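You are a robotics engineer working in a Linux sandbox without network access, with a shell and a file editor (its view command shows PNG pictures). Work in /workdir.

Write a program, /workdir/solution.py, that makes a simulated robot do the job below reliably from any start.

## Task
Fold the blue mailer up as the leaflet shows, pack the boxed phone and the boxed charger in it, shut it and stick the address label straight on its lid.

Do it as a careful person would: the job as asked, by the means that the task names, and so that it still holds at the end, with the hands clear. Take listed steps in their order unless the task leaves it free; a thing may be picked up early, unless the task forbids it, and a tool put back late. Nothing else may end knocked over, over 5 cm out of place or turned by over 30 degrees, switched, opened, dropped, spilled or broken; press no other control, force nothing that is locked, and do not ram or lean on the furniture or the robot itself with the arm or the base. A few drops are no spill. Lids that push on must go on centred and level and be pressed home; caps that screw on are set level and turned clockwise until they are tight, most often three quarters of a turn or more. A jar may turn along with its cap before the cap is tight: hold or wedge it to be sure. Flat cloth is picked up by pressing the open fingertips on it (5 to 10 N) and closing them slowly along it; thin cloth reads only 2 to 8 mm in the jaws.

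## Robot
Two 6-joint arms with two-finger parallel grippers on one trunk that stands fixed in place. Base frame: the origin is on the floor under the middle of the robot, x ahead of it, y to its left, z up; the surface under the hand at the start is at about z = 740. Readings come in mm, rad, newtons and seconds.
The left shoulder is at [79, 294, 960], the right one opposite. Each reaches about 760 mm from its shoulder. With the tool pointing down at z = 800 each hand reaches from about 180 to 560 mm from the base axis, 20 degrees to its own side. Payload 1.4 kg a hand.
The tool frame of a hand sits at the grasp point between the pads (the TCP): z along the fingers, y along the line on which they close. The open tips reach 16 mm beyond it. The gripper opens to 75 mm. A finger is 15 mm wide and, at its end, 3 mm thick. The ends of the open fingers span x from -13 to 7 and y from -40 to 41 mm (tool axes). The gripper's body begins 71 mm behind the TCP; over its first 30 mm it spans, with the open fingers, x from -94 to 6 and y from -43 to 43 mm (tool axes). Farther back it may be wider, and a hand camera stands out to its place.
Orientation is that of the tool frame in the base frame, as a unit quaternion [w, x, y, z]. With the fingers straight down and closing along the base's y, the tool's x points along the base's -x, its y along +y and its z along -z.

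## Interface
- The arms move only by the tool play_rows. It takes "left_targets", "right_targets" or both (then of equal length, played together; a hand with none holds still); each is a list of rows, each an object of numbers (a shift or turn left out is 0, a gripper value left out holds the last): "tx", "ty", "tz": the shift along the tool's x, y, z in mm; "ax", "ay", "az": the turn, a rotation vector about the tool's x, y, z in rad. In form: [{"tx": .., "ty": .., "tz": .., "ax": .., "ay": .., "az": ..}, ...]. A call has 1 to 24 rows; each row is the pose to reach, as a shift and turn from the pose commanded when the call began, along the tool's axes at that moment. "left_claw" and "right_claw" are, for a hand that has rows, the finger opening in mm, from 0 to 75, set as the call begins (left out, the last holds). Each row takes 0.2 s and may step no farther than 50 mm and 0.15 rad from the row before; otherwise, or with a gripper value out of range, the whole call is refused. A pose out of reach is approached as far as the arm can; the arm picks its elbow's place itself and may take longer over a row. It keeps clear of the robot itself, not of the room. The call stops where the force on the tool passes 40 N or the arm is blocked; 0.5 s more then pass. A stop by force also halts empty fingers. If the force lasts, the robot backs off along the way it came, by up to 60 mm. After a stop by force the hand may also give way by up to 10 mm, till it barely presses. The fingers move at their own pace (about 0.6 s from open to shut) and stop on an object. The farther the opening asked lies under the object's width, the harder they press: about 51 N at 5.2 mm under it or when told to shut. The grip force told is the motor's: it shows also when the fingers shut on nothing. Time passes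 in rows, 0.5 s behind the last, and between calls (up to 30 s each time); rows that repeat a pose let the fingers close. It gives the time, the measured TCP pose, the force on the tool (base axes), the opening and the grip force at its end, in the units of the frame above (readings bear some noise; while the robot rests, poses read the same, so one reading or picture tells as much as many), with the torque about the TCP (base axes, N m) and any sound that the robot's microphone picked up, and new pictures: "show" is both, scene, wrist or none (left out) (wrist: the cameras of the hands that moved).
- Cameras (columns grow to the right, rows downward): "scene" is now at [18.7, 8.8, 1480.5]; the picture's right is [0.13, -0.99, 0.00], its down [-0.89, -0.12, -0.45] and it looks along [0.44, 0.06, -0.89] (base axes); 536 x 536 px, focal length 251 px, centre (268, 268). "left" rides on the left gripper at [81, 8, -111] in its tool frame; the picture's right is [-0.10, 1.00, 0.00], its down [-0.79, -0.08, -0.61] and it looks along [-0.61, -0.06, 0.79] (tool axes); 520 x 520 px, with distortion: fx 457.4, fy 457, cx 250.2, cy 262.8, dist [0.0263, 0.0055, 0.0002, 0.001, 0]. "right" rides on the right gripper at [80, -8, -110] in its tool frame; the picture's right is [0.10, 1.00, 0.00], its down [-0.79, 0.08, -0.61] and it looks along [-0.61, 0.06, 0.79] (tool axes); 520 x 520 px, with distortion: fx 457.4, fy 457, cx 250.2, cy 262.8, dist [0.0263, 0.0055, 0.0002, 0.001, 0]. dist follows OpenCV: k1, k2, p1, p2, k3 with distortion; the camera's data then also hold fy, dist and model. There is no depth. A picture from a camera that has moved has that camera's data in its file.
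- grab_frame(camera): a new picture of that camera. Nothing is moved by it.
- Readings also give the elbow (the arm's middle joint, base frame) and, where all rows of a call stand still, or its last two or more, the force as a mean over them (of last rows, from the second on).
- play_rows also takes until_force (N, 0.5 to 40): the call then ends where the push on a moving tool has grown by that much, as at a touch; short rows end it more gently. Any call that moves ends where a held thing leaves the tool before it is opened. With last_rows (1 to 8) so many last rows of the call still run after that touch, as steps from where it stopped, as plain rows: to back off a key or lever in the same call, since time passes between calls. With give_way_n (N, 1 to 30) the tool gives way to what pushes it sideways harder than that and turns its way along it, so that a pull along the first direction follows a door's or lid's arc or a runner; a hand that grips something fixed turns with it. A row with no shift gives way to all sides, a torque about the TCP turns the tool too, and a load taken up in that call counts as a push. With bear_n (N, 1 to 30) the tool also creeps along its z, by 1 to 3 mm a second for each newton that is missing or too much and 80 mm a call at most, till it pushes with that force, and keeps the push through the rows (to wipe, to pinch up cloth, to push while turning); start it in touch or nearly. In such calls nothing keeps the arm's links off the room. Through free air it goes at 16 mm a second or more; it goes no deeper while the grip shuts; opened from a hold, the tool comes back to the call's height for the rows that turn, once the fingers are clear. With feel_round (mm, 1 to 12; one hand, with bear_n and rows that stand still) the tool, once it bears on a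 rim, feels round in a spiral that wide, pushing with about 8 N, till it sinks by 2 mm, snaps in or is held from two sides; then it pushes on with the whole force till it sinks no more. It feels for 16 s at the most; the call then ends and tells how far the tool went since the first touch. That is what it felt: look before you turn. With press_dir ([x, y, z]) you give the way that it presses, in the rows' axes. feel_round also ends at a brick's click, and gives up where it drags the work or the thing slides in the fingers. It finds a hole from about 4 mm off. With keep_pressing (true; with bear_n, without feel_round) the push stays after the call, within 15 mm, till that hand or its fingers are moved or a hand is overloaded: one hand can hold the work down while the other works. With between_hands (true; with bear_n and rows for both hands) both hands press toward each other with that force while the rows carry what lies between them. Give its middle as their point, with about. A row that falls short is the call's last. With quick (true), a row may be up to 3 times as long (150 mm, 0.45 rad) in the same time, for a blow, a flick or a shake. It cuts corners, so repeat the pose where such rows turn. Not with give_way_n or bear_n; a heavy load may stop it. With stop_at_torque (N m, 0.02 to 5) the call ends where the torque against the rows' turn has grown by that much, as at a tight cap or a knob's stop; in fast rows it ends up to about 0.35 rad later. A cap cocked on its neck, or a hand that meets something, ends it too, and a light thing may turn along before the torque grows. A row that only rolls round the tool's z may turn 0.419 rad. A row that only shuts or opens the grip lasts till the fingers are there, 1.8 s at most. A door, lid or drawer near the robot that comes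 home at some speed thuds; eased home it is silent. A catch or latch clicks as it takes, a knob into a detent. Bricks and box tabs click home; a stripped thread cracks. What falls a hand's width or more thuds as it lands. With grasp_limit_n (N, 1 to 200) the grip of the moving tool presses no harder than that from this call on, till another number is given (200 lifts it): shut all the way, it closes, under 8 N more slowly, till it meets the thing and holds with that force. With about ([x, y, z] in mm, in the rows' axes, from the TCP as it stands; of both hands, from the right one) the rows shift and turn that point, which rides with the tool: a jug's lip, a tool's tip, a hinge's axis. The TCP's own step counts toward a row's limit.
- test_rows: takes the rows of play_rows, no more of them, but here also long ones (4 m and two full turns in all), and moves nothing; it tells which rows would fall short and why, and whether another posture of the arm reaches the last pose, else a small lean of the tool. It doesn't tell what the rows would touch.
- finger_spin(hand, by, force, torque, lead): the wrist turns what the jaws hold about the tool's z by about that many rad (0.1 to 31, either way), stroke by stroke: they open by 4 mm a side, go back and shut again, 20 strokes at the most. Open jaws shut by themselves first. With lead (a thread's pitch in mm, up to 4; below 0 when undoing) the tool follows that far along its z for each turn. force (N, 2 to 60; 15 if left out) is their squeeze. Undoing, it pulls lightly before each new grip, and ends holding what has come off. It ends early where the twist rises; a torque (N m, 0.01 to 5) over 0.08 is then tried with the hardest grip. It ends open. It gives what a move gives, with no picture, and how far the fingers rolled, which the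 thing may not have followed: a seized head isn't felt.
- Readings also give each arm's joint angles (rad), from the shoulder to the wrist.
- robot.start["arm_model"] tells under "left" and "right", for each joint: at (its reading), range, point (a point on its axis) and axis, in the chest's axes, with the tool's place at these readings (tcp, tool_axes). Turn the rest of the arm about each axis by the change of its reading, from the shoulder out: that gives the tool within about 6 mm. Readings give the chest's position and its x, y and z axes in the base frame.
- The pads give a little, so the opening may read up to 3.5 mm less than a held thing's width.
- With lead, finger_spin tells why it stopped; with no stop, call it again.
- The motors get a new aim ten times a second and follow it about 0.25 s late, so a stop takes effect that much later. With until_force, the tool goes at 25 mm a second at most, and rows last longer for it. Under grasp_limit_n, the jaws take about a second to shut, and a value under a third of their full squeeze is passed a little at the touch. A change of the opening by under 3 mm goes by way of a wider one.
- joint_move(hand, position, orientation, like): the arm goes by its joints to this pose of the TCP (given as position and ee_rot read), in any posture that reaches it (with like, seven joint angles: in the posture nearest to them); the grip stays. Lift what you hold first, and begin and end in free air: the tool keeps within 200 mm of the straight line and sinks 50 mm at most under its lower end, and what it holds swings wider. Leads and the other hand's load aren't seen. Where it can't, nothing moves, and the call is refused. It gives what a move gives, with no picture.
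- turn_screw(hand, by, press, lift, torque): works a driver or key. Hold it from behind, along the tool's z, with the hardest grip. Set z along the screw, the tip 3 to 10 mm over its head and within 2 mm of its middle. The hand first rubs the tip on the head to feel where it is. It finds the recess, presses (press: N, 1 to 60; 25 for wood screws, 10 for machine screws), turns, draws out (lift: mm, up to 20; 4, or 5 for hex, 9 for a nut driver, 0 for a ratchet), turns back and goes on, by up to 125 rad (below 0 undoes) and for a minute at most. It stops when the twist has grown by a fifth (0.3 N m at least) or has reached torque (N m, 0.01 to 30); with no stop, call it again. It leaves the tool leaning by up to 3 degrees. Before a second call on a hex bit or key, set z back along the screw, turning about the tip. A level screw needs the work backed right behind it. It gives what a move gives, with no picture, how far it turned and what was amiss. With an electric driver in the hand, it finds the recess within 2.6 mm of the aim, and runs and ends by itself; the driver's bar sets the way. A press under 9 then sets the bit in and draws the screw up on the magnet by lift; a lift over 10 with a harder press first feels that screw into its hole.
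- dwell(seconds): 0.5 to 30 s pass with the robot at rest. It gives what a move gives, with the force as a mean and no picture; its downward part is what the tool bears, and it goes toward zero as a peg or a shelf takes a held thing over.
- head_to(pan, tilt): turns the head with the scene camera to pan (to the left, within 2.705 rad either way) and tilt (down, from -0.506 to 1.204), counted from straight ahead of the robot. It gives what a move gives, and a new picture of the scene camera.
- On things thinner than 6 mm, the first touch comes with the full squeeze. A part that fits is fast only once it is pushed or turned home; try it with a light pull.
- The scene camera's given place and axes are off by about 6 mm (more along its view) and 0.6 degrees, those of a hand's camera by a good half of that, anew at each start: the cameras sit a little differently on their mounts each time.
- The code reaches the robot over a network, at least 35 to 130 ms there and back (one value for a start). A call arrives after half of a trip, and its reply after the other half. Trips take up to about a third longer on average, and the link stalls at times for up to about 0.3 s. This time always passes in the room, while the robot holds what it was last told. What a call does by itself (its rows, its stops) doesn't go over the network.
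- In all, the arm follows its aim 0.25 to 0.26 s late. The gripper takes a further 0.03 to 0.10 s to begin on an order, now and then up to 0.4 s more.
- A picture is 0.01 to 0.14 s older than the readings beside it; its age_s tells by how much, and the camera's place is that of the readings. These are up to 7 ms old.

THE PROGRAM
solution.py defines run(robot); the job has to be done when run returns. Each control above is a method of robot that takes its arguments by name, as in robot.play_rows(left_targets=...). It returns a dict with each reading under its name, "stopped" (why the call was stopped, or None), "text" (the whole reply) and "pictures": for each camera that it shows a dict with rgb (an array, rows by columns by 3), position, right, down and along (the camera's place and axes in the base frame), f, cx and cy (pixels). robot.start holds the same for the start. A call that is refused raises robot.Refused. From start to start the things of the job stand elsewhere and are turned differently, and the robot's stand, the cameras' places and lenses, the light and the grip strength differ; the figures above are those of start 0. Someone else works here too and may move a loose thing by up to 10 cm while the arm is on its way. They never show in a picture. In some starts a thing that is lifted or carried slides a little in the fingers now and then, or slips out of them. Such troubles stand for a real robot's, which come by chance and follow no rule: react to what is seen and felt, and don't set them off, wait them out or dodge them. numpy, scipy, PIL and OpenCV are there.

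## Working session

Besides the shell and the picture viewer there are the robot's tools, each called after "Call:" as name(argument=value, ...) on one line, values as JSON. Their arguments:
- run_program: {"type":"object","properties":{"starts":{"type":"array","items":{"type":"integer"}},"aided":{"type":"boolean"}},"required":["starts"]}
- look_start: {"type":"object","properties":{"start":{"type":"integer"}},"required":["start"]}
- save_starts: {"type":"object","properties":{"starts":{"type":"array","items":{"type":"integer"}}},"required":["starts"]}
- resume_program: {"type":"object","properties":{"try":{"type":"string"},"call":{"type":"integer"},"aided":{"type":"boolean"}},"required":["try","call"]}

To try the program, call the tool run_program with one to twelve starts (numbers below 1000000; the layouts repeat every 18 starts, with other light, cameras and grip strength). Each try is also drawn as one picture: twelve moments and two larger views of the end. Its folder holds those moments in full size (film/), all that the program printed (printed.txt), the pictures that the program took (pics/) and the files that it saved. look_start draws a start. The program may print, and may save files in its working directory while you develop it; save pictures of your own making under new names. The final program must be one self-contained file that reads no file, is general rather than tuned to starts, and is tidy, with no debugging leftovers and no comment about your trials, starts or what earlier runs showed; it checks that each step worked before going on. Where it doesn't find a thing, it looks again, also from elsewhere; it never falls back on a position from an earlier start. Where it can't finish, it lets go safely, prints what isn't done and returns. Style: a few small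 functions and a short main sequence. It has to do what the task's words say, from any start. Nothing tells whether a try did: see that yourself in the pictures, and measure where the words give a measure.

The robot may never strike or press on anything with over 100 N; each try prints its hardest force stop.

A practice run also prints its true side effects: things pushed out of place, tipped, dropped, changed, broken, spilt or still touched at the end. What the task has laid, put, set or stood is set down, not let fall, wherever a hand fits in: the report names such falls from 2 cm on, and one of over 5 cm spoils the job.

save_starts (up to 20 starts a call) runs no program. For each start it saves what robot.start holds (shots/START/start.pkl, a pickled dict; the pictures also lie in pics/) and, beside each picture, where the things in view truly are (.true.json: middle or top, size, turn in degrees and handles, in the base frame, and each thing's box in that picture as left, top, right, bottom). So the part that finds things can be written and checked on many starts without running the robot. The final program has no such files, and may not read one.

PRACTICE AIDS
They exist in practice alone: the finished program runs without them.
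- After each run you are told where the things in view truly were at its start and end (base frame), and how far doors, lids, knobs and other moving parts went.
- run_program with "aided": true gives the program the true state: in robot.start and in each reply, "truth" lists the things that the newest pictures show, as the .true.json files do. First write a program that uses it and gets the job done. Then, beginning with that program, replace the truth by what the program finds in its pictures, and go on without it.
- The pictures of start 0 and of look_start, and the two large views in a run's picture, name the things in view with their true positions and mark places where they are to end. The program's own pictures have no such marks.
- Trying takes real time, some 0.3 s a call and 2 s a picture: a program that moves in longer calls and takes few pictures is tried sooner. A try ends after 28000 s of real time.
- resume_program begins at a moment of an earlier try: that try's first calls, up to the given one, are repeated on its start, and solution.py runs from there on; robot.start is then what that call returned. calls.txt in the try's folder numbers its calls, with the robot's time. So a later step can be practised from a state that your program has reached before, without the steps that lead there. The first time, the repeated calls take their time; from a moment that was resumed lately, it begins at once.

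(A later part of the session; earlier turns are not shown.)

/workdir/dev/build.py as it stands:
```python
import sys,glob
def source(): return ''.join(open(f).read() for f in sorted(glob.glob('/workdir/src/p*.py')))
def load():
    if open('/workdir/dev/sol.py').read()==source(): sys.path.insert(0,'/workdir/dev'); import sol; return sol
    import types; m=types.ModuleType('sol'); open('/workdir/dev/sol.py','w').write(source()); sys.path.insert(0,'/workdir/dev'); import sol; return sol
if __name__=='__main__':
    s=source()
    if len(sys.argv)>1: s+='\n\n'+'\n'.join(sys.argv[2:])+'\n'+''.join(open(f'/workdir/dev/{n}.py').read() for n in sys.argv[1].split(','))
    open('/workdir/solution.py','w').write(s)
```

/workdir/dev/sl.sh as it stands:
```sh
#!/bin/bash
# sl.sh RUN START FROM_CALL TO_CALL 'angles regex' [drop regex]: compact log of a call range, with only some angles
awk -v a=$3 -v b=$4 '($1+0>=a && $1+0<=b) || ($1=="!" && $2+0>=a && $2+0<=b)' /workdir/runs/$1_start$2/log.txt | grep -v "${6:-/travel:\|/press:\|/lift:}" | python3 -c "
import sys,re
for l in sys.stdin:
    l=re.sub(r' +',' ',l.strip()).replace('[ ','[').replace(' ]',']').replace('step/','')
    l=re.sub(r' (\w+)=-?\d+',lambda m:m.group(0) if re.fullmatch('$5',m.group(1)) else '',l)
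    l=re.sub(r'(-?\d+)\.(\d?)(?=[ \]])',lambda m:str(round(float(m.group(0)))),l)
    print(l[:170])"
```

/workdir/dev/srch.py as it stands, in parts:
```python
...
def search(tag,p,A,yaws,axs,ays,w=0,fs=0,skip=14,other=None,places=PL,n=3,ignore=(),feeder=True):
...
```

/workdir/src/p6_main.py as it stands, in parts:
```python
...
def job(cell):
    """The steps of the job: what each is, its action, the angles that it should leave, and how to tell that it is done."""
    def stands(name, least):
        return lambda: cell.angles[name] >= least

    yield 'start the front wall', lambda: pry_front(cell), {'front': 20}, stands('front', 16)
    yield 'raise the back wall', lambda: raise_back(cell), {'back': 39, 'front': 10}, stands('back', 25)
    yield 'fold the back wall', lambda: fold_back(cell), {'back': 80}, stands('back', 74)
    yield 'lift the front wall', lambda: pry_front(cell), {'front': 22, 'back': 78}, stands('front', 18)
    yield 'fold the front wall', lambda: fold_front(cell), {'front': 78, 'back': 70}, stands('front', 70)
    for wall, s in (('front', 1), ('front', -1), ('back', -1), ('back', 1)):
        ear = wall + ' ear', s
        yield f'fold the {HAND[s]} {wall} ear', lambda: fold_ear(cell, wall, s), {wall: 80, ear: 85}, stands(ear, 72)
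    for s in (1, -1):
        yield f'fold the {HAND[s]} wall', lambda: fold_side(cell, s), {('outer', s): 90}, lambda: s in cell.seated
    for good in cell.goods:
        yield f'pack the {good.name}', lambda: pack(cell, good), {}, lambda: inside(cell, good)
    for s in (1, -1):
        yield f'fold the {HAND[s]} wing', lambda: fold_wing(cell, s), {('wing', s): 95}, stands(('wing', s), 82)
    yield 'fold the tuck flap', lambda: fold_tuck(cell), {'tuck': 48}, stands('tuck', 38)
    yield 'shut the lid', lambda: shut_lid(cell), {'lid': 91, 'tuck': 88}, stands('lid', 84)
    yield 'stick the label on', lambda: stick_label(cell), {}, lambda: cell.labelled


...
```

```bash
cd /workdir; grep -h "CAL" runs/089_start*/log.txt; grep "pry_front\|TRACK" runs/089_start13/log.txt | grep -v travel | tail -32 | sed 's/  */ /g; s/step\///' | cut -c1-120; for s in 0 1 3 5 6 8 14; do echo s$s; grep "pry_front:100[125]" runs/089_start$s/log.txt | sed 's/  */ /g; s/step\///; s/pry_front://; s/M\[.*\]//; s/ [lr][bf]e=-*[0-9]*//g' | cut -c1-100 | awk '{printf "%s ;%s", $0, NR%3? "":"\n"}' | sed 's/ l \[[^]]*\]//g; s/ 100[125] / /g; s/ r[0-9]* |//g'; done
```

```text
    CAL (np.float64(0.4849468073602642), 21) [-1.1 -0.2 -0.1] (11.5s)
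    CAL (np.float64(0.4904594734454196), 21) [3.4 0.0 -0.3] (12.2s)
    CAL (np.float64(0.47575882489540566), 21) [-2.9 0.2 -0.3] (12.0s)
    CAL (np.float64(0.5150410426057745), 21) [-0.3 -1.1 -0.1] (12.0s)
    CAL (np.float64(0.48039460178020266), 21) [2.0 1.1 -0.4] (11.9s)
    CAL (np.float64(0.43748783533981284), 21) [-0.7 1.0 0.1] (11.8s)
    CAL (np.float64(0.4997139678167952), 21) [-1.9 -0.9 0.1] (11.8s)
    CAL (np.float64(0.48357046589706365), 21) [1.9 0.9 0.0] (11.6s)
 55 TRACK ['s', 'l', 'r'] err [-3.0 0.2 -0.2] (0.6s)
 75 TRACK ['s', 'l'] err [-3.3 1.2 -0.6] (0.4s)
 79 TRACK ['s', 'r'] err [-3.0 -0.5 0.0] (0.4s)
 94 TRACK ['s', 'l', 'r'] err [-2.1 0.5 -0.3] (0.6s)
 98 TRACK ['s', 'l'] err [-2.1 0.2 -0.2] (0.4s)
100 pry_front/press:509 l [-82.3 44.4 5.2] e[-0.8 -0.6 -1.5] w75 g0 r4 | M[377 41 1.0] 
101 pry_front/press:510 l [-83.8 44.6 -1. ] e[-2.3 -0.4 -1.7] w75 g0 r17 | M[377 41 1.0] 
102 pry_front:1001 l [-87.3 44.7 -1.4] e[-4.8 -0.3 -2.4] w64 g9 r18 | M[373 41 1.2] 
103 pry_front:1002 l [-84.8 44.6 8.1] e[ 1.6 0.2 -2.6] w62 g10 r14 | M[373 41 1.2] F=17
104 pry_front:1005 l [-74.8 44.8 12.9] e[ 5. 0.5 -8.3] w43 g0 r13 | M[373 40 1.3] 
105 pry_front:1006 l [-76.1 43.7 20.6] e[-1.7 -0.7 2.2] w49 g0 r4 | M[374 40 1.2] 
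106 pry_front:1007 l [-89. 44.9 85. ] e[-1.5 0.5 0.1] w70 g0 r7 | M[374 40 1.2] 
110 TRACK ['s', 'l', 'r'] err [-2.5 0.6 -0.2] F:-0/1 (1.1s)
114 TRACK ['s', 'l'] err [-2.2 0.4 -0.3] (0.4s)
116 pry_front/press:509 l [-81.5 44.9 5.2] e[ 0. -0.1 -1.5] w75 g0 r3 | M[374 40 1.2] 
117 pry_front/press:510 l [-85.9 44.7 -1.8] e[-4.4 -0.3 -2.5] w74 g0 r18 | M[374 40 1.2] 
118 pry_front:1001 l [-87.6 44.4 -1.6] e[-5. -0.6 -2.6] w64 g12 r17 | M[370 41 1.6] 
119 pry_front:1002 l [-83.2 43.1 6.7] e[ 3.5 -1.3 -4. ] w50 g0 r14 | M[369 40 1.6] 
120 pry_front:1005 l [-75.9 43.7 12.1] e[ 3.3 0.8 -5.7] w42 g0 r14 | M[367 40 1.6] 
121 pry_front:1006 l [-80.5 43.9 17.8] e[-2.3 1. -0.3] w48 g0 r1 | M[367 40 1.8] 
122 pry_front:1007 l [-93.8 42.4 84.5] e[-2.1 -0.5 -0.5] w70 g0 r9 | M[369 41 1.6] 
126 TRACK ['s', 'l', 'r'] err [-2.2 0.3 -0.7] F:0/1 (1.0s)
130 TRACK ['s', 'l'] err [-2.1 0.3 -0.2] (0.4s)
132 pry_front/press:509 l [-82. 45.8 4.8] e[-0.5 0.8 -1.9] w75 g0 r3 | M[369 41 1.6] 
133 pry_front/press:510 l [-84.6 44.1 -1.4] e[-3.1 -0.9 -2.1] w75 g0 r18 | M[369 41 1.6] 
134 pry_front:1001 l [-87.2 44.6 -1.5] e[-4.6 -0.4 -2.5] w64 g9 r18 | M[365 41 1.9] 
135 pry_front:1002 l [-84.9 44.4 8.2] e[ 1.4 -0. -2.6] w63 g10 r16 | M[365 41 1.9] F=18
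136 pry_front:1005 l [-72.6 43.8 12.3] e[ 7.2 -0.4 -9.2] w42 g0 r11 | M[366 40 2.2] F=3
137 pry_front:1006 l [-75. 43.2 19.1] e[-1.2 -1. 0.9] w48 g0 r1 | M[368 39 1.8] F=3
138 pry_front:1007 l [-88.7 43.7 83.9] e[-1.5 -0.5 -1.1] w70 g0 r8 | M[367 40 1.8] F=3
142 TRACK ['s', 'l', 'r'] err [-1.9 0.2 -0.4] F:2/3 (1.0s)
s0
 63 e[-5.8 -1.5 -1.1] w60 g13   ; 64 e[ 2.2 0.1 -1.1] w59 g12  F=16 ; 65 e[ 3.7 0.6 -1.3] w59 g25  F=38 ;
 79 e[-5.8 -2.3 -1.3] w60 g10  F=12 ; 80 e[ 2. 0.4 -0.9] w59 g11  F=29 ; 81 e[1.9 1.2 4.5] w47 g16  F=56 ;
134 e[-4.8 -0.3 -1.4] w59 g10  F=15 B=83 ;135 e[ 2.2 0.5 -1.1] w58 g11  F=32 B=83 ;136 e[2.5 1. 3.6] w47 g15  F=58 B=65 ;
s1
124 e[-0.3 -0.4 -2.9] w68 g13   ;125 e[ 6.2 -2.1 -4. ] w45 g0  F=4 ;126 e[ 0.8 0.4 -0.9] w42 g0  F=4 ;
140 e[ 0.1 -1. -2.8] w68 g11  F=4 ;141 e[ 1.7 -0.7 -2. ] w58 g0  F=5 ;142 e[ 4.8 0.1 -6.4] w42 g0  F=5 ;
156 e[-1. 1. -2.7] w67 g12  F=5 ;157 e[ 1.1 -0.4 -1.5] w60 g3  F=22 ;158 e[ 3.1 0.5 -1.4] w59 g20  F=43 ;
219 e[-2. 1.8 -2.6] w65 g9  F=14 B=84 ;220 e[ 0.3 -0. -1.7] w59 g12  F=33 B=83 ;221 e[3. 0.4 3.4] w47 g15  F=60 B=62 ;
s3
 92 e[-5.9 -2.1 0.1] w60 g14   ; 93 e[ 1.8 -0.8 0.2] w60 g13  F=16 ; 94 e[2.8 0. 0.2] w59 g24  F=38 ;
108 e[-6.1 -0.8 0. ] w60 g10  F=13 ;109 e[ 1.6 -0.6 0.2] w59 g12  F=30 ;110 e[1.7 0.9 5.1] w47 g16  F=56 ;
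162 e[-3.8 -1.4 0.2] w55 g11  F=24 B=83 ;163 e[ 7.5 -1.2 -1.8] w43 g6  F=57 B=83 ;164 e[ 0.5 -0.1 0.5] w43 g5  F=59 B=83 ;
s5
127 e[-4.8 -3.2 -1.1] w60 g10   ;128 e[ 1.5 -0.5 -1. ] w58 g14  F=16 ;129 e[ 5.9 -0.2 -4.7] w45 g0  F=8 ;
143 e[-4.7 -3.1 -1.1] w60 g10  F=9 ;144 e[ 1.3 -0.4 -1.3] w60 g13  F=25 ;145 e[2.5 0.5 1.3] w53 g20  F=49 ;
208 e[-5. -3.8 -1.2] w59 g11  F=15 B=83 ;209 e[ 1.8 -0.5 -1.3] w58 g13  F=32 B=83 ;210 e[2.1 0.8 3.5] w48 g17  F=58 B=63 ;
s6
 85 e[-7.4 1.3 -0.7] w59 g14   ; 86 e[ 2.2 0.9 -0.7] w59 g13  F=15 ; 87 e[ 3.5 0.4 -0.4] w59 g21  F=38 ;
101 e[-6.6 -0.5 -0.5] w60 g11  F=13 ;102 e[ 2. 0.7 -0.7] w59 g12  F=29 ;103 e[2.8 0.8 4.3] w49 g16  F=55 ;
184 e[-6.8 0.1 -0.8] w58 g11  F=14 B=83 ;185 e[ 2.4 0.6 -0.4] w57 g11  F=30 B=83 ;186 e[3.2 0.7 5.2] w46 g20  F=57 B=64 ;
s8
114 e[-4.4 1.4 -4.4] w64 g12   ;115 e[ 4. -1.8 -4.8] w46 g0  F=2 ;116 e[ 0.9 0.4 -2.8] w43 g0  F=2 ;
152 e[-3.2 2.9 -5. ] w68 g9  F=2 ;153 e[ 1.8 -0.4 -3.8] w60 g16  F=20 ;154 e[ 4. 0.9 -3.9] w59 g20  F=41 ;
168 e[-5.6 0.6 -4.6] w58 g16  F=16 ;169 e[ 3.8 -0.3 -3. ] w57 g12  F=34 ;170 e[5.3 0.9 1.8] w45 g18  F=61 ;
223 e[-2.5 1.1 -4.9] w67 g10  F=17 B=83 ;224 e[ 0.5 -0.5 -3.9] w57 g12  F=37 B=83 ;225 e[4.5 1. 0.8] w45 g15  F=63 B=64 ;
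s14
 93 e[-4.8 -2.7 1. ] w63 g11   ; 94 e[ 1.2 -0.4 0.5] w61 g10  F=17 ; 95 e[ 2.3 0.4 -0.7] w59 g25  F=38 ;
109 e[-5.2 -2.3 1.1] w63 g10  F=12 ;110 e[ 1.5 -0.3 0.7] w62 g8  F=30 ;111 e[2.6 0. 4.4] w48 g19  F=55 ;
176 e[-4.4 -2.2 0.8] w59 g14  F=15 B=83 ;177 e[1.1 0.2 0.6] w58 g10  F=32 B=83 ;178 e[2.4 0.5 5. ] w46 g16  F=59 B=65 ;
```

```bash
cd /workdir; for s in 1 5 14; do echo "--- $s"; grep -n "passed its limit" runs/089_start$s/log.txt | grep " ! " | cut -c1-60; done; echo; bash dev/sl.sh 089 1 246 262 'F|B|lfe' xxx | cut -c1-125;  echo; bash dev/sl.sh 089 5 56 90 'F' | tail -9| cut -c1-125; echo;  bash dev/sl.sh 089 14 117 136 'F|B' xxx | cut -c1-125
```

```text
--- 1
199:   ! 263 ['stopped in row 6 (right hand): the force on t
571:   ! 687 ['stopped in row 2 (right hand): the force on t
--- 5
48:   ! 86 ['stopped in row 2 (left hand): the force on the 
--- 14
82:   ! 124 ['stopped in row 6 (right hand): the force on th
548:   ! 687 ['stopped in row 2 (left hand): the force on th

246 TRACK ['s', 'l'] err [3 -2 0] lfe:0/-5 F:78/78 rfe:-0/-5 lbe:-0/-7 B:61/62 rbe:-0/-7 (1.1s)
247 release/lift:519 r [2 -201 36] e[0 2 2] w70 g0 r4 | M[378 54 -6] lfe=-5 F=78 B=62
248 stand_by/travel:457 r [37 -189 234] e[-2 1 1] w75 g0 r3 | M[378 54 -7] lfe=-5 F=78 B=62
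250 travel/travel:457 r [188 -13 53] e[-2 0 0] w28 g0 r1 | M[378 54 -6] lfe=-5 F=78 B=66
252 slide_good/press:509 r [187 -14 26] e[-2 -1 -3] w28 g0 r3 | M[351 67 -9] lfe=-5 F=78 B=68
253 slide_good/press:510 r [176 -24 4] e[-13 -11 -19] w28 g0 r5 | M[351 67 -9] lfe=-5 F=78 B=68
254 slide_good/press:514 r [188 -13 34] e[-1 0 -1] w28 g0 r1 | M[351 67 -9] lfe=-5 F=78 B=68
256 slide_good/press:509 r [187 -14 24] e[-2 0 -5] w28 g0 r6 | M[351 67 -9] lfe=-5 F=78 B=68
257 slide_good/press:510 r [176 -25 3] e[-13 -12 -20] w28 g0 r6 | M[351 67 -9] lfe=-5 F=78 B=68
258 slide_good/press:514 r [190 -16 31] e[0 -2 -4] w28 g0 r4 | M[351 67 -9] lfe=-5 F=78 B=68
260 slide_good/press:509 r [191 -15 28] e[2 -2 -1] w28 g0 r17 | M[351 67 -9] lfe=-5 F=78 B=68
261 slide_good/press:510 r [177 -23 4] e[-12 -9 -19] w28 g0 r5 | M[351 67 -9] lfe=-5 F=78 B=68
262 slide_good/press:514 r [188 -13 30] e[-1 0 -5] w28 g0 r3 | M[351 67 -9] lfe=-5 F=78 B=68

79 TRACK ['s', 'l'] err [-1 2 0] (0.5s)
83 TRACK ['s', 'r'] err [-2 1 1] (0.5s)
85 slide_mailer/together:954 l [0 239 4] e[0 -1 -2] w0 g38 r3 | M[419 102 -31]
85 slide_mailer/together:954 r [0 -240 6] e[0 0 0] w0 g38 r4 | M[419 102 -31]
! 86 ['stopped in row 2 (left hand): the force on the tool passed its limit at 40 N (the readings are from after the stop); t
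86 slide_mailer/together:954 l [-3 239 0] e[0 0 0] w0 g0 r15 | M[419 102 -31]
86 slide_mailer/together:954 r [3 -240 4] e[0 0 0] w0 g36 r3 | M[419 102 -31]
87 let_go/let_go:1566 l [-2 238 1] e[1 -1 -3] w8 g0 r6 | M[419 102 -31]
88 let_go/let_go:1566 r [2 -239 11] e[-1 0 4] w8 g0 r4 | M[419 102 -31]

117 TRACK ['s', 'l', 'r'] err [0 -1 -1] F:22/22 (0.9s)
119 travel/travel:457 r [-65 -2 35] e[-3 -2 -2] w75 g0 r3 | M[365 21 3] F=22
121 TRACK ['s', 'r'] err [0 0 0] (0.4s)
123 raise_back:1033 r [-64 -1 34] e[-1 -1 -3] w75 g0 r4 | M[365 21 2] F=21
! 124 ['stopped in row 6 (right hand): the force on the tool passed its limit at 40 N (the readings are from after the stop);
124 raise_back:1034 r [-68 -2 11] e[0 0 0] w75 g0 r1 | M[365 20 3] t12 F=13
125 let_go/let_go:1566 r [-68 -2 14] e[-1 0 0] w75 g0 r2 | M[365 20 3] t9 F=13
126 stand_by/travel:457 r [9 -194 234] e[0 -1 0] w75 g0 r3 | M[366 20 3] F=13
129 TRACK ['s', 'l', 'r'] err [0 -1 0] F:18/13 B:0/-1 (1.4s)
131 travel/travel:457 r [-66 -2 33] e[-3 -2 -4] w75 g0 r3 | M[366 20 3] F=18
133 TRACK ['s', 'r'] err [0 0 0] (0.5s)
135 raise_back:1033 r [-63 -1 35] e[0 -1 -2] w75 g0 r4 | M[366 20 3] F=18
136 raise_back:1034 r [-66 -1 12] e[-3 -1 0] w75 g0 r12 | M[365 20 3] t14 F=14
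```

```bash
cd /workdir; grep -h "^ *8[56] \|^8[56]" runs/089_start5/calls.txt | cut -c1-700; ls runs/089_start5; grep -h "passed its limit" runs/*/log.txt | grep " ! " | wc -l;  grep -h -A1 " ! .*passed its limit" runs/0[78]*/log.txt | grep -v "^--" | cut -c1-110 | sed 's/: the force on the tool.*//; s/  */ /g' | paste - - | cut -c1-170
```

```text
85 203.8 s play_rows
86 204.8 s play_rows
cal.pkl
calls.txt
film
film.png
log.txt
looks.pkl
pics
printed.txt
servo.pkl
solution.py
states.pkl
16
 ! 386 ['stopped in row 1 (left hand)	386 open8 l [-17.8 -21. 65.5] e[0. 0. 0.] f[ 0.2 -0.1 0.5] w8 r2 | F=85 B=91 Lid=91 Tk=88 
 ! 154 ['stopped in row 2 (left hand)	154 step/pry_front:969 l [-78.8 46.5 24.9] e[0. 0. 0.] w62 g0 r2 | M[373 43 -0.6] F=26 B=36
 ! 85 ['stopped in row 11 (left hand)	 85 slide_mailer/together:917 l [ -2.2 195.6 14.7] e[0. 0. 0.] w0 g40 r1 | M[423 152 15.0] 
 ! 263 ['stopped in row 6 (right hand)	263 slide_good/press:516 r [176.2 -23.9 4.3] e[0. 0. 0.] w28 g0 r1 | M[351 67 -9.0] lfe=-5 F=78 rfe=
 ! 687 ['stopped in row 2 (right hand)	687 stand_by/travel:457 l [-19.2 102.7 82.7] e[0. 0. 0.] w75 g0 r2 | M[343 140 -12.4] lfe=82 F=82 lo
 ! 124 ['stopped in row 6 (right hand)	124 step/raise_back:1034 r [-67.6 -1.8 11.4] e[0. 0. 0.] w75 g0 r1 | M[365 20 3.2] t12 F=13
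 ! 687 ['stopped in row 2 (left hand)	687 stick_label/take_label:1449 l [-12.3 353. 89.5] e[0. 0. 0.] w0 g42 r2 | M[373 -11 5.2] ri=93 rt=86 ro=9
 ! 86 ['stopped in row 2 (left hand)	 86 slide_mailer/together:954 l [ -2.8 238.9 0.3] e[0. 0. 0.] w0 g0 r15 | M[419 102 -31.0] 
```

```bash
cd /workdir; grep -v "travel:\|/press:\|/lift:" runs/089_start1/log.txt | awk '$1+0>=55 && $1+0<=122' | sed 's/  */ /g' | cut -c1-120 | head -30;  bash dev/sl.sh 089 14 670 700 'Lid|Tk' xxx | cut -c1-125
```

```text
 55 TRACK ['s', 'l', 'r'] err [4.0 -0.5 -0.4] (0.7s)
 60 make_room/slide_good:1356 r [ 27.1 -526.5 19.6] e[-2. -1.6 0.6] w28 g0 r14 | M[463 248 -7.9] 
 67 TRACK ['s', 'l'] err [3.4 1.7 -0.4] (0.5s)
 71 TRACK ['s', 'r'] err [2.1 -0.7 0.1] (0.5s)
 73 slide_mailer/together:954 l [ -2.1 240.5 3.4] e[-2.1 0.5 -2.6] w0 g38 r6 | M[463 248 -8.0] 
 73 slide_mailer/together:954 r [ -0.8 -241.4 4.6] e[-0.8 -1.4 -1.4] w0 g42 r6 | M[463 248 -8.0] 
 74 slide_mailer/together:954 l [ -0.9 208.8 1.1] e[ -0.9 -17.2 1.1] w0 g38 r5 | M[463 227 -7.0] 
 74 slide_mailer/together:954 r [ 1.8 -207.8 8.1] e[ 1.8 18.2 8.1] w0 g41 r2 | M[463 227 -7.0] 
 75 slide_mailer/together:954 l [-95. 23.8 0.2] e[ 0.4 -6.2 0.2] w0 g38 r4 | M[405 57 6.2] 
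 75 slide_mailer/together:954 r [ -28.4 -402.7 4. ] e[ 3.4 14.7 4. ] w0 g42 r4 | M[405 57 6.2] 
 76 line_up/slide_mailer:968 l [-95.1 23.4 0.1] e[ 0.4 -6.7 0.1] w0 g38 r3 | M[403 54 6.5] 
 76 line_up/slide_mailer:968 r [ -30.9 -408.3 3.9] e[0.8 9.1 3.9] w0 g41 r8 | M[403 54 6.5] 
 77 line_up/slide_mailer:968 l [-94.9 21.6 0.2] e[ 0.5 -8.4 0.2] w0 g38 r2 | M[399 49 6.5] 
 77 line_up/slide_mailer:968 r [ -33.8 -415.4 3.7] e[-2.1 2.1 3.7] w0 g42 r7 | M[399 49 6.5] 
 78 slide_mailer/together:954 l [ 1.2 243.4 25. ] e[ 1.2 -0.6 -0. ] w0 g38 r3 | M[398 46 6.7] 
 78 slide_mailer/together:954 r [ -0.4 -242.4 25.5] e[-0.4 1.6 0.5] w0 g41 r3 | M[398 46 6.7] 
 85 TRACK ['s', 'l', 'r'] err [2.8 -0.2 -0.1] (0.6s)
 90 make_room/slide_good:1356 r [ -54.2 -351.2 19.7] e[-4.5 -2.8 0.7] w28 g0 r8 | M[398 46 7.0] 
 98 TRACK ['s', 'l'] err [2.4 0.8 -0.3] (0.5s)
102 TRACK ['s', 'r'] err [2.0 -1.1 -0.2] (0.5s)
104 slide_mailer/together:954 l [ -0.8 240.9 4.3] e[-0.8 0.9 -1.7] w0 g41 r4 | M[398 46 7.0] 
104 slide_mailer/together:954 r [ -2.4 -241. 2.4] e[-2.4 -1. -3.6] w0 g39 r2 | M[398 46 7.0] 
105 slide_mailer/together:954 l [ -0.5 228.4 1.1] e[-0.5 2.4 1.1] w0 g41 r4 | M[398 45 7.0] 
105 slide_mailer/together:954 r [ 0.8 -227.2 1.7] e[ 0.8 -1.2 1.7] w0 g38 r6 | M[398 45 7.0] 
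106 slide_mailer/together:954 l [ 2.9 241.9 0.9] e[-1.9 -4.4 0.9] w0 g41 r6 | M[381 57 2.0] 
106 slide_mailer/together:954 r [ -35.4 -212.3 1.8] e[12.4 -9.7 1.8] w0 g39 r8 | M[381 57 2.0] 
107 line_up/slide_mailer:968 l [ 3.5 243.1 0.9] e[-1.3 -3.2 0.9] w0 g42 r4 | M[368 58 -1.0] 
107 line_up/slide_mailer:968 r [ -62. -207.9 1.8] e[-14.2 -5.3 1.8] w0 g38 r7 | M[368 58 -1.0] 
108 line_up/slide_mailer:968 l [ 3.9 244.3 0.6] e[-1. -2. 0.6] w0 g42 r5 | M[367 59 -2.0] 
108 line_up/slide_mailer:968 r [ -62.3 -206.8 1.7] e[-14.6 -4.2 1.7] w0 g38 r10 | M[367 59 -2.0] 
670 TRACK ['s', 'r'] err [0 -2 -1] ri:99/93 rt:90/86 lfe:78/89 rbe:83/89 rfe:80/89 lt:71/95 Lid:89/66 Tk:89/102 lbe:79/90 lw:
671 release/lift:519 l [-4 86 93] e[-1 -2 1] w0 g36 r3 | M[374 10 5] Lid=43 Tk=82
672 stand_by/travel:456 l [-3 86 94] e[-1 -2 2] w0 g36 r3 | M[374 10 5] Lid=43 Tk=82
673 stand_by/travel:457 l [31 191 234] e[1 0 1] w74 g0 r3 | M[373 -11 5] Lid=40 Tk=82
674 park/travel:457 r [-149 -299 286] e[-1 0 0] w75 g0 r3 | M[373 -11 5] Lid=40 Tk=82
675 travel/travel:457 l [-31 364 129] e[-1 0 0] w74 g0 r2 | M[373 -11 5] Lid=40 Tk=82
677 travel/travel:457 l [-46 342 124] e[0 -2 1] w26 g0 r3 | M[373 -11 5] Lid=40 Tk=82
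679 stick_label/take_label:1445 l [-32 348 82] e[1 1 3] w26 g0 r3 | M[373 -11 5] Lid=40 Tk=82
681 stick_label/take_label:1446 l [-11 351 74] e[3 0 4] w26 g0 r2 | M[373 -11 5] Lid=40 Tk=82
683 stick_label/take_label:1447 l [-12 353 84] e[-1 1 -2] w26 g0 r2 | M[373 -11 5] Lid=40 Tk=82
684 stick_label/take_label:1449 l [-20 351 77] e[-4 0 -5] w14 g0 r2 | M[373 -11 5] Lid=40 Tk=82
! 685 ['stopped in row 1 (left hand): the held thing left the tool; the commanded pose is now the measured one']
686 stick_label/take_label:1449 l [-18 352 80] e[0 1 1] w7 g1 r0 | M[373 -11 5] Lid=40 Tk=82
! 687 ['stopped in row 2 (left hand): the force on the tool passed its limit at 40 N (the readings are from after the stop); 
687 stick_label/take_label:1449 l [-12 353 90] e[0 0 0] w0 g42 r2 | M[373 -11 5] Lid=40 Tk=82
688 let_go/let_go:1566 l [-11 352 95] e[1 -1 2] w8 g0 r2 | M[373 -11 5] Lid=40 Tk=82
689 stand_by/travel:456 l [34 295 116] e[-1 -1 -4] w8 g0 r5 | M[373 -11 5] Lid=40 Tk=82
690 stand_by/travel:457 l [30 192 230] e[0 1 -3] w75 g0 r7 | M[373 -11 5] Lid=40 Tk=82
691 stand_by/travel:457 r [3 -195 231] e[0 -1 -2] w75 g0 r8 | M[373 -11 5] Lid=40 Tk=82
694 TRACK ['s', 'l', 'r'] err [-1 -1 0] ri:99/93 rt:90/86 lfe:78/89 rbe:82/90 rfe:79/89 lt:71/95 Lid:83/40 Tk:89/82 lbe:81/90
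696 travel/travel:457 l [10 112 38] e[-4 0 -4] w0 g40 r3 | M[373 -11 5] Lid=40 Tk=82
698 TRACK ['s', 'l'] err [0 -3 0] ri:99/93 rt:90/86 lfe:79/89 rbe:82/90 rfe:80/89 lt:71/95 Lid:81/40 Tk:90/82 lbe:83/90 (0.4s
699 travel/travel:457 r [13 -113 40] e[-2 -1 -2] w0 g38 r3 | M[373 -11 5] Lid=40 Tk=82
```

```bash
cd /workdir; bash dev/sl.sh 089 14 559 669 'Lid|Tk|B|rw|lw|F' | sed 's/shut_lid//; s/fold_tuck/t/; s/ g[0-9]* r[0-9]* |//; s/M\[[^]]*\]//' | awk '/follow/{k=$0; next} {if(k)print k; k=""; print}' | cut -c1-110; echo; bash dev/sl.sh 089 8 838 878 'Lid|Tk|B|rw|lw|F' | sed 's/shut_lid//; s/ g[0-9]* r[0-9]* |//; s/M\[[^]]*\]//' | cut -c1-110
```

```text
559 TRACK ['s', 'r'] err [1 0 -1] ri:98/92 lfe:78/89 rbe:79/89 rfe:77/89 rw:91/89 lt:73/81 li:87/98 lbe:79/90 
566 TRACK ['s', 'l'] err [-1 -2 0] ri:98/92 lfe:80/89 rbe:78/89 rfe:78/89 lt:73/81 li:87/98 lbe:81/90 (0.5s)
572 t:1255 r [62 -34 195] e[0 0 -3] w50  F=84 rw=89 B=90 lw=89
573 t:1256 r [61 -35 198] e[-1 0 -1] w2  F=84 rw=89 B=89 Lid=-3 lw=89
574 t:1257 r [60 -37 189] e[-2 -2 0] w2  F=84 rw=89 B=84 Lid=-7 Tk=49 lw=89
575 t:1258 r [57 -35 164] e[-2 0 -1] w2  F=84 rw=89 B=84 Lid=-13 Tk=98 lw=89
576 t:1259 r [25 -35 184] e[1 0 0] w2  F=84 rw=89 B=84 Lid=9 Tk=52 lw=89
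577 t:1260 r [25 -35 186] e[1 0 2] w40  F=84 rw=89 B=84 Tk=49 lw=89
578 t:1261 r [-5 -72 205] e[0 -1 0] w40  F=84 rw=89 B=84 Tk=49 lw=89
582 TRACK ['s', 'r'] err [1 0 -1] ri:99/92 lfe:78/90 rbe:81/89 rfe:78/89 lt:72/93 B:91/84 Tk:24/49 lbe:79/90 (
585 t:1255 r [47 -35 193] e[-1 0 -3] w50  F=84 rw=89 B=84 Tk=49 lw=89
586 t:1256 r [52 -34 200] e[4 1 4] w2  F=84 rw=89 B=84 Tk=28 lw=89
587 t:1257 r [63 -35 192] e[1 0 2] w2  F=84 rw=89 B=84 Lid=-12 Tk=55 lw=89
588 t:1258 r [57 -35 164] e[-2 0 -2] w2  F=85 rw=89 B=84 Lid=-17 Tk=101 lw=89
589 t:1259 r [25 -35 187] e[1 0 3] w2  F=85 rw=89 B=84 Lid=5 Tk=56 lw=89
590 t:1260 r [25 -35 188] e[2 0 3] w40  F=85 rw=89 B=85 Tk=52 lw=89
591 t:1261 r [-5 -71 205] e[0 -1 0] w40  F=85 rw=89 B=85 Tk=52 lw=89
595 TRACK ['s', 'r'] err [16 1 0] ri:99/92 lfe:78/90 rbe:82/89 rfe:78/89 lt:72/94 B:92/85 Tk:43/52 lbe:79/90 (
598 :1282 r [84 39 139] e[-1 1 -2] w0  F=85 rw=89 B=85 Tk=52 lw=88
599 :1283 r [8 37 130] e[9 -1 0] w0  F=85 rw=89 B=91 Lid=20 Tk=52 lw=88
626 /follow:524 r [-34 45 86] e[-1 0 -1] w36  F=85 rw=89 B=91 Lid=61 Tk=139 lw=95
627 :1292 r [-40 43 93] e[6 0 5] w48  F=85 rw=89 B=91 Lid=54 Tk=111 lw=94
628 :1293 r [-52 39 92] e[5 0 -2] w60  F=85 rw=89 B=91 Lid=62 Tk=82 lw=95
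629 :1294 r [-58 36 74] e[6 -1 5] w60  F=85 rw=89 B=91 Lid=83 Tk=48 lw=110
630 :1295 r [-60 34 72] e[4 -3 3] w60  F=85 rw=89 B=91 Lid=83 Tk=47 lw=110
634 TRACK ['s', 'r'] err [0 -1 0] ri:99/93 rt:90/86 lfe:78/89 rbe:82/89 rfe:79/89 lt:72/95 Lid:57/47 Tk:62/65 
637 :1282 r [18 39 139] e[2 1 -1] w0  F=85 rw=89 B=91 Lid=47 Tk=65 lw=94
638 :1283 r [-13 32 122] e[-12 -6 -8] w0  F=85 rw=89 B=91 Lid=50 Tk=65 lw=94
662 /follow:524 r [-33 45 88] e[1 0 2] w36  F=85 rw=89 B=91 Lid=66 Tk=114 lw=98
663 :1292 r [-41 43 91] e[6 0 4] w48  F=85 rw=89 B=91 Lid=64 Tk=102 lw=98
664 :1293 r [-53 37 88] e[4 -2 -5] w60  F=85 rw=89 B=91 Lid=72 Tk=100 lw=101
665 :1294 r [-57 34 78] e[6 -3 10] w60  F=85 rw=89 B=91 Lid=81 Tk=96 lw=111
666 :1295 r [-58 32 76] e[5 -5 8] w60  F=85 rw=89 B=91 Lid=81 Tk=96 lw=112

838 TRACK ['s', 'r'] err [2 2 0] lfe:79/89 li:94/88 lbe:81/89 rfe:78/89 rt:83/88 ri:96/90 rbe:81/89 Tk:47/46 (
842 :1282 r [86 39 127] e[-1 1 -12] w0  F=84 B=88 lw=88 Tk=46 rw=89
843 :1283 r [3 36 120] e[4 -2 -10] w0  F=84 B=91 lw=88 Lid=41 Tk=45 rw=89
844 /follow:524 r [-8 35 121] e[7 -2 -12] w28  F=84 B=91 lw=88 Lid=53 Tk=45 rw=89
845 /follow:524 r [-37 44 138] e[-10 8 3] w54  F=84 B=91 lw=88 Lid=43 Tk=46 rw=89
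846 /follow:524 r [-33 39 137] e[-5 3 2] w54  F=84 B=91 lw=88 Lid=42 Tk=48 rw=89
847 /follow:524 r [-31 37 135] e[-3 1 1] w54  F=84 B=91 lw=88 Lid=42 Tk=51 rw=89
848 /follow:524 r [-28 30 125] e[3 -7 -6] w56  F=84 B=91 lw=88 Lid=44 Tk=63 rw=89
849 /follow:524 r [-30 32 127] e[1 -5 -4] w56  F=84 B=91 lw=88 Lid=44 Tk=62 rw=89
850 /follow:524 r [-29 40 135] e[2 3 4] w56  F=84 B=91 lw=88 Lid=40 Tk=61 rw=89
851 /follow:524 r [-31 39 128] e[-1 0 1] w52  F=84 B=91 lw=88 Lid=44 Tk=66 rw=89
852 /follow:524 r [-31 39 122] e[-4 -2 -2] w49  F=84 B=91 lw=88 Lid=46 Tk=74 rw=89
853 /follow:524 r [-29 38 122] e[-2 -2 -1] w49  F=84 B=91 lw=88 Lid=45 Tk=77 rw=89
854 /follow:524 r [-26 41 125] e[1 0 1] w49  F=84 B=91 lw=88 Lid=43 Tk=79 rw=89
855 /follow:524 r [-20 40 126] e[5 -2 4] w45  F=84 B=91 lw=88 Lid=40 Tk=94 rw=89
856 /follow:524 r [-23 41 124] e[2 0 3] w45  F=84 B=91 lw=88 Lid=41 Tk=93 rw=89
857 /follow:524 r [-24 40 122] e[0 -1 1] w45  F=84 B=91 lw=88 Lid=42 Tk=91 rw=89
858 /follow:524 r [-27 40 114] e[-6 -3 -6] w42  F=84 B=91 lw=88 Lid=49 Tk=94 rw=89
859 /follow:524 r [-20 43 119] e[1 1 0] w42  F=84 B=91 lw=88 Lid=44 Tk=103 rw=89
860 /follow:524 r [-7 45 128] e[11 2 9] w36  F=84 B=87 lw=88 Lid=40 Tk=118 rw=89
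861 /follow:524 r [-18 44 110] e[-1 1 -9] w37  F=84 B=87 lw=88 Lid=53 Tk=110 rw=89
862 /follow:524 r [-17 44 111] e[1 0 -7] w37  F=84 B=87 lw=88 Lid=52 Tk=111 rw=89
863 /follow:524 r [-16 46 117] e[8 2 8] w37  F=84 B=87 lw=88 Lid=49 Tk=116 rw=89
864 /follow:524 r [-25 46 107] e[0 2 -1] w37  F=84 B=87 lw=88 Lid=56 Tk=108 rw=89
865 /follow:524 r [-24 46 108] e[0 2 -1] w37  F=84 B=87 lw=88 Lid=56 Tk=108 rw=89
866 /follow:524 r [-31 46 95] e[-1 2 -3] w37  F=84 B=88 lw=88 Lid=64 Tk=107 rw=89
867 /follow:524 r [-31 46 96] e[-1 1 -2] w37  F=84 B=88 lw=88 Lid=64 Tk=107 rw=89
868 /follow:524 r [-30 46 96] e[0 1 -2] w37  F=84 B=88 lw=88 Lid=64 Tk=107 rw=89
869 /follow:524 r [-32 45 92] e[1 0 6] w37  F=84 B=88 lw=88 Lid=67 Tk=109 rw=89
870 /follow:524 r [-34 45 88] e[0 0 1] w37  F=84 B=88 lw=88 Lid=69 Tk=106 rw=89
871 :1292 r [-39 42 90] e[7 -2 2] w48  F=84 B=88 lw=88 Lid=68 Tk=97 rw=89
872 :1293 r [-53 38 83] e[4 -1 -10] w60  F=84 B=88 lw=89 Lid=79 Tk=95 rw=89
873 :1294 r [-59 32 66] e[4 -5 -2] w60  F=84 B=90 lw=89 Lid=93 Tk=86 rw=89
874 :1295 r [-59 30 64] e[4 -7 -5] w60  F=84 B=90 lw=89 Lid=93 Tk=86 rw=89
878 TRACK ['s', 'r'] err [2 1 0] lfe:79/89 li:94/87 lbe:81/89 rfe:78/89 Lid:92/93 rt:82/87 ri:96/92 rbe:82/89 
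```

```bash
cd /workdir; cat dev/ttrack.py dev/off.py dev/tv.py; for s in 0 1 3 5 6 8 14; do grep TRACK runs/089_start$s/log.txt | python3 -c "
import sys,re
o=[]
for l in sys.stdin:
    m=re.search(r'(\d+) +TRACK.*err \[(\S+) (\S+) (\S+)\]',l)
    if m and (abs(float(m[2]))>4.5 or abs(float(m[3]))>4 or abs(float(m[4]))>1.8): o.append(f'{m[1]}[{m[2]} {m[3]} {m[4]}]')
print($s,' '.join(o))"; done
```

```text
"""ttrack.py RUN.. : replay the tracker on dumped looks (prior = truth disturbed), error statistics"""
from off import *
from multiprocessing import Pool
def one(run):
    start=[s['start'] for s in records(f'/workdir/runs/{run}/states.pkl') if s['start']]
    start=start[0] if start else next(records(f'/workdir/runs/{run}/cal.pkl'))['start']; out=[]; rng=np.random.default_rng(0)
    for d in records(f'/workdir/runs/{run}/looks.pkl'):
        if not d['doubt'] or d['TM'] is None: continue
        c=Cell(Rob(start)); c.mailer.pose=d['pose']; TA={**c.angles,**d['TA']}
        doubt=list(d['doubt'])
        for n in d['doubt']:
            if n[0] in('front ear','back ear') and n[0].split()[0] not in doubt: doubt.insert(0,n[0].split()[0])
        c.angles={k:(d['angles'][k] if k in doubt else v+rng.normal()*2 if abs(v)>2 else 0) for k,v in TA.items()}
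        P,A=track(c,[revive(v,start) for v in d['views']],doubt)
        out.append((run,d['n'],*(P-d['TM'])[:2,3],heading(P)-heading(d['TM']),{k:(A[k],TA[k]) for k in A if k in doubt or abs(A[k]-TA[k])>5}))
    return out
if __name__=='__main__':
    runs=[os.path.basename(p) for a in sys.argv[1:] for p in sorted(glob.glob(f'/workdir/runs/{a}*'))]
    R=sum(Pool(2).map(one,runs),[]); E={}
    for r in R:
        for k,(a,t) in r[5].items(): E.setdefault(k,[]).append(a-t)
        bad={k:f'{a:.0f}/{t:.0f}' for k,(a,t) in r[5].items() if abs(a-t)>float(os.environ.get('L',5))}
        if bad or np.hypot(*r[2:4])>4: print(r[0],r[1],np.array(r[2:5]),bad)
    print('pose rms',np.sqrt((np.array([r[2:5] for r in R])**2).mean(0)))
    for k,e in E.items(): print(k,len(e),f'median {np.median(e):.1f} p80 {np.percentile(np.abs(e),80):.1f} max {np.abs(e).max():.0f}')
"""offline helpers: revive dumped views / states"""
import build,pickle,glob,sys,time,os; S=build.load(); from sol import *
np.set_printoptions(precision=1,suppress=True,linewidth=200)
def records(path):
    with open(path,'rb') as f:
        while f.peek(1): yield pickle.load(f)
def revive(d,start):
    v=View.__new__(View); v.__dict__.update(d); v.sort(*table_tint(start['pictures'][v.name])); return v
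class Rob:
    def __init__(s,start): s.start=start
def calibrated(run):
    d=next(records(f'/workdir/runs/{run}/cal.pkl')); c=Cell(Rob(d['start'])); views=[revive(v,d['start']) for v in d['views']]
    c.mailer.pose=d['pose']; return c,views,d
def state(run,k=99):
    al=list(records(f'/workdir/runs/{run}/states.pkl')); st=[s for s in al if s['k']==k][-1]
    start=next((s['start'] for s in al if s['start']),None) or (next(records(f'/workdir/runs/{run}/cal.pkl'))['start'] if os.path.exists(f'/workdir/runs/{run}/cal.pkl') else pickle.load(open('/workdir/shots/0/start.pkl','rb')))
    cell=Cell(Rob(start)); d=pickle.loads(st['cell']); d.pop('robot')
    for h,a in d.pop('arms').items(): cell.arms[h].__dict__.update(a)
    for t,x in zip([cell.mailer,cell.label,*cell.goods],[d.pop('mailer'),d.pop('label'),*d.pop('goods')]): t.__dict__.update(x)
    cell.__dict__.update(d); return cell,st
"""tv.py RUN n.. : views of looks at these call numbers with the true (green) and found (red) outlines -> v/t.png"""
from off import *
run=sys.argv[1]; start=[s['start'] for s in records(f'/workdir/runs/{run}/states.pkl') if s['start']]
start=start[0] if start else next(records(f'/workdir/runs/{run}/cal.pkl'))['start']
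rows=[]
for d in records(f'/workdir/runs/{run}/looks.pkl'):
    if str(d['n']) not in sys.argv[2:]: continue
    ims=[]
    for v in d['views']:
        v=revive(v,start); im=v.picture['rgb'].copy(); g=float(os.environ.get('G',1)); im=(255*(im/255)**g).astype(np.uint8)
        T=inv(v.camera)@(d['TM'] if d['TM'] is not None else d['pose']); c=project(v.picture,apply(T,[10,0,40]))
        h=65 if v.name=='scene' else 200; k=260/h
        A=np.array([[k,0,260-k*c[0]],[0,k,260-k*c[1]]]); im=cv2.warpAffine(im,A,(520,520),flags=cv2.INTER_CUBIC)
        if os.environ.get('O'):
            A_={**d['angles'],**d['TA']}; fr=panel_frames(A_); seen,*_=visible_edges(fr,A_,inv(T)[:3,3])
            for p in project(v.picture,carried((T@fr)[EDGE_PANEL[seen]],EDGE_POINT[seen])): cv2.circle(im,tuple(np.int32(np.round(A@[*p,1]))),1,(255,255,0),-1)
        ims.append(im)
    rows.append(np.hstack((ims+[0*ims[0]]*3)[:int(os.environ.get('W',2))]))
cv2.imwrite('/workdir/v/t.png',np.vstack(rows)[...,::-1])
0 
1 
3 617[-15.8 0.9 -0.9] 625[-7.7 0.8 -0.2] 629[-5.5 -0.4 1.3] 743[30.0 -110.7 39.1]
5 
6 
8 898[7.0 -47.7 -21.7]
14 595[16.4 1.4 -0.4]
```

```bash
cd /workdir/dev; G=0.7 python3 tv.py 089_start14 595 670; cp ../v/t.png ../v/t1.png; G=0.7 python3 tv.py 089_start3 617 743; python3 -c "
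import cv2,numpy as np
a=np.hstack([cv2.imread('../v/t1.png'),cv2.imread('../v/t.png')]); cv2.imwrite('../v/t.png',cv2.resize(a,None,fx=.75,fy=.75,interpolation=cv2.INTER_AREA))"
```

```text
(no output)
```

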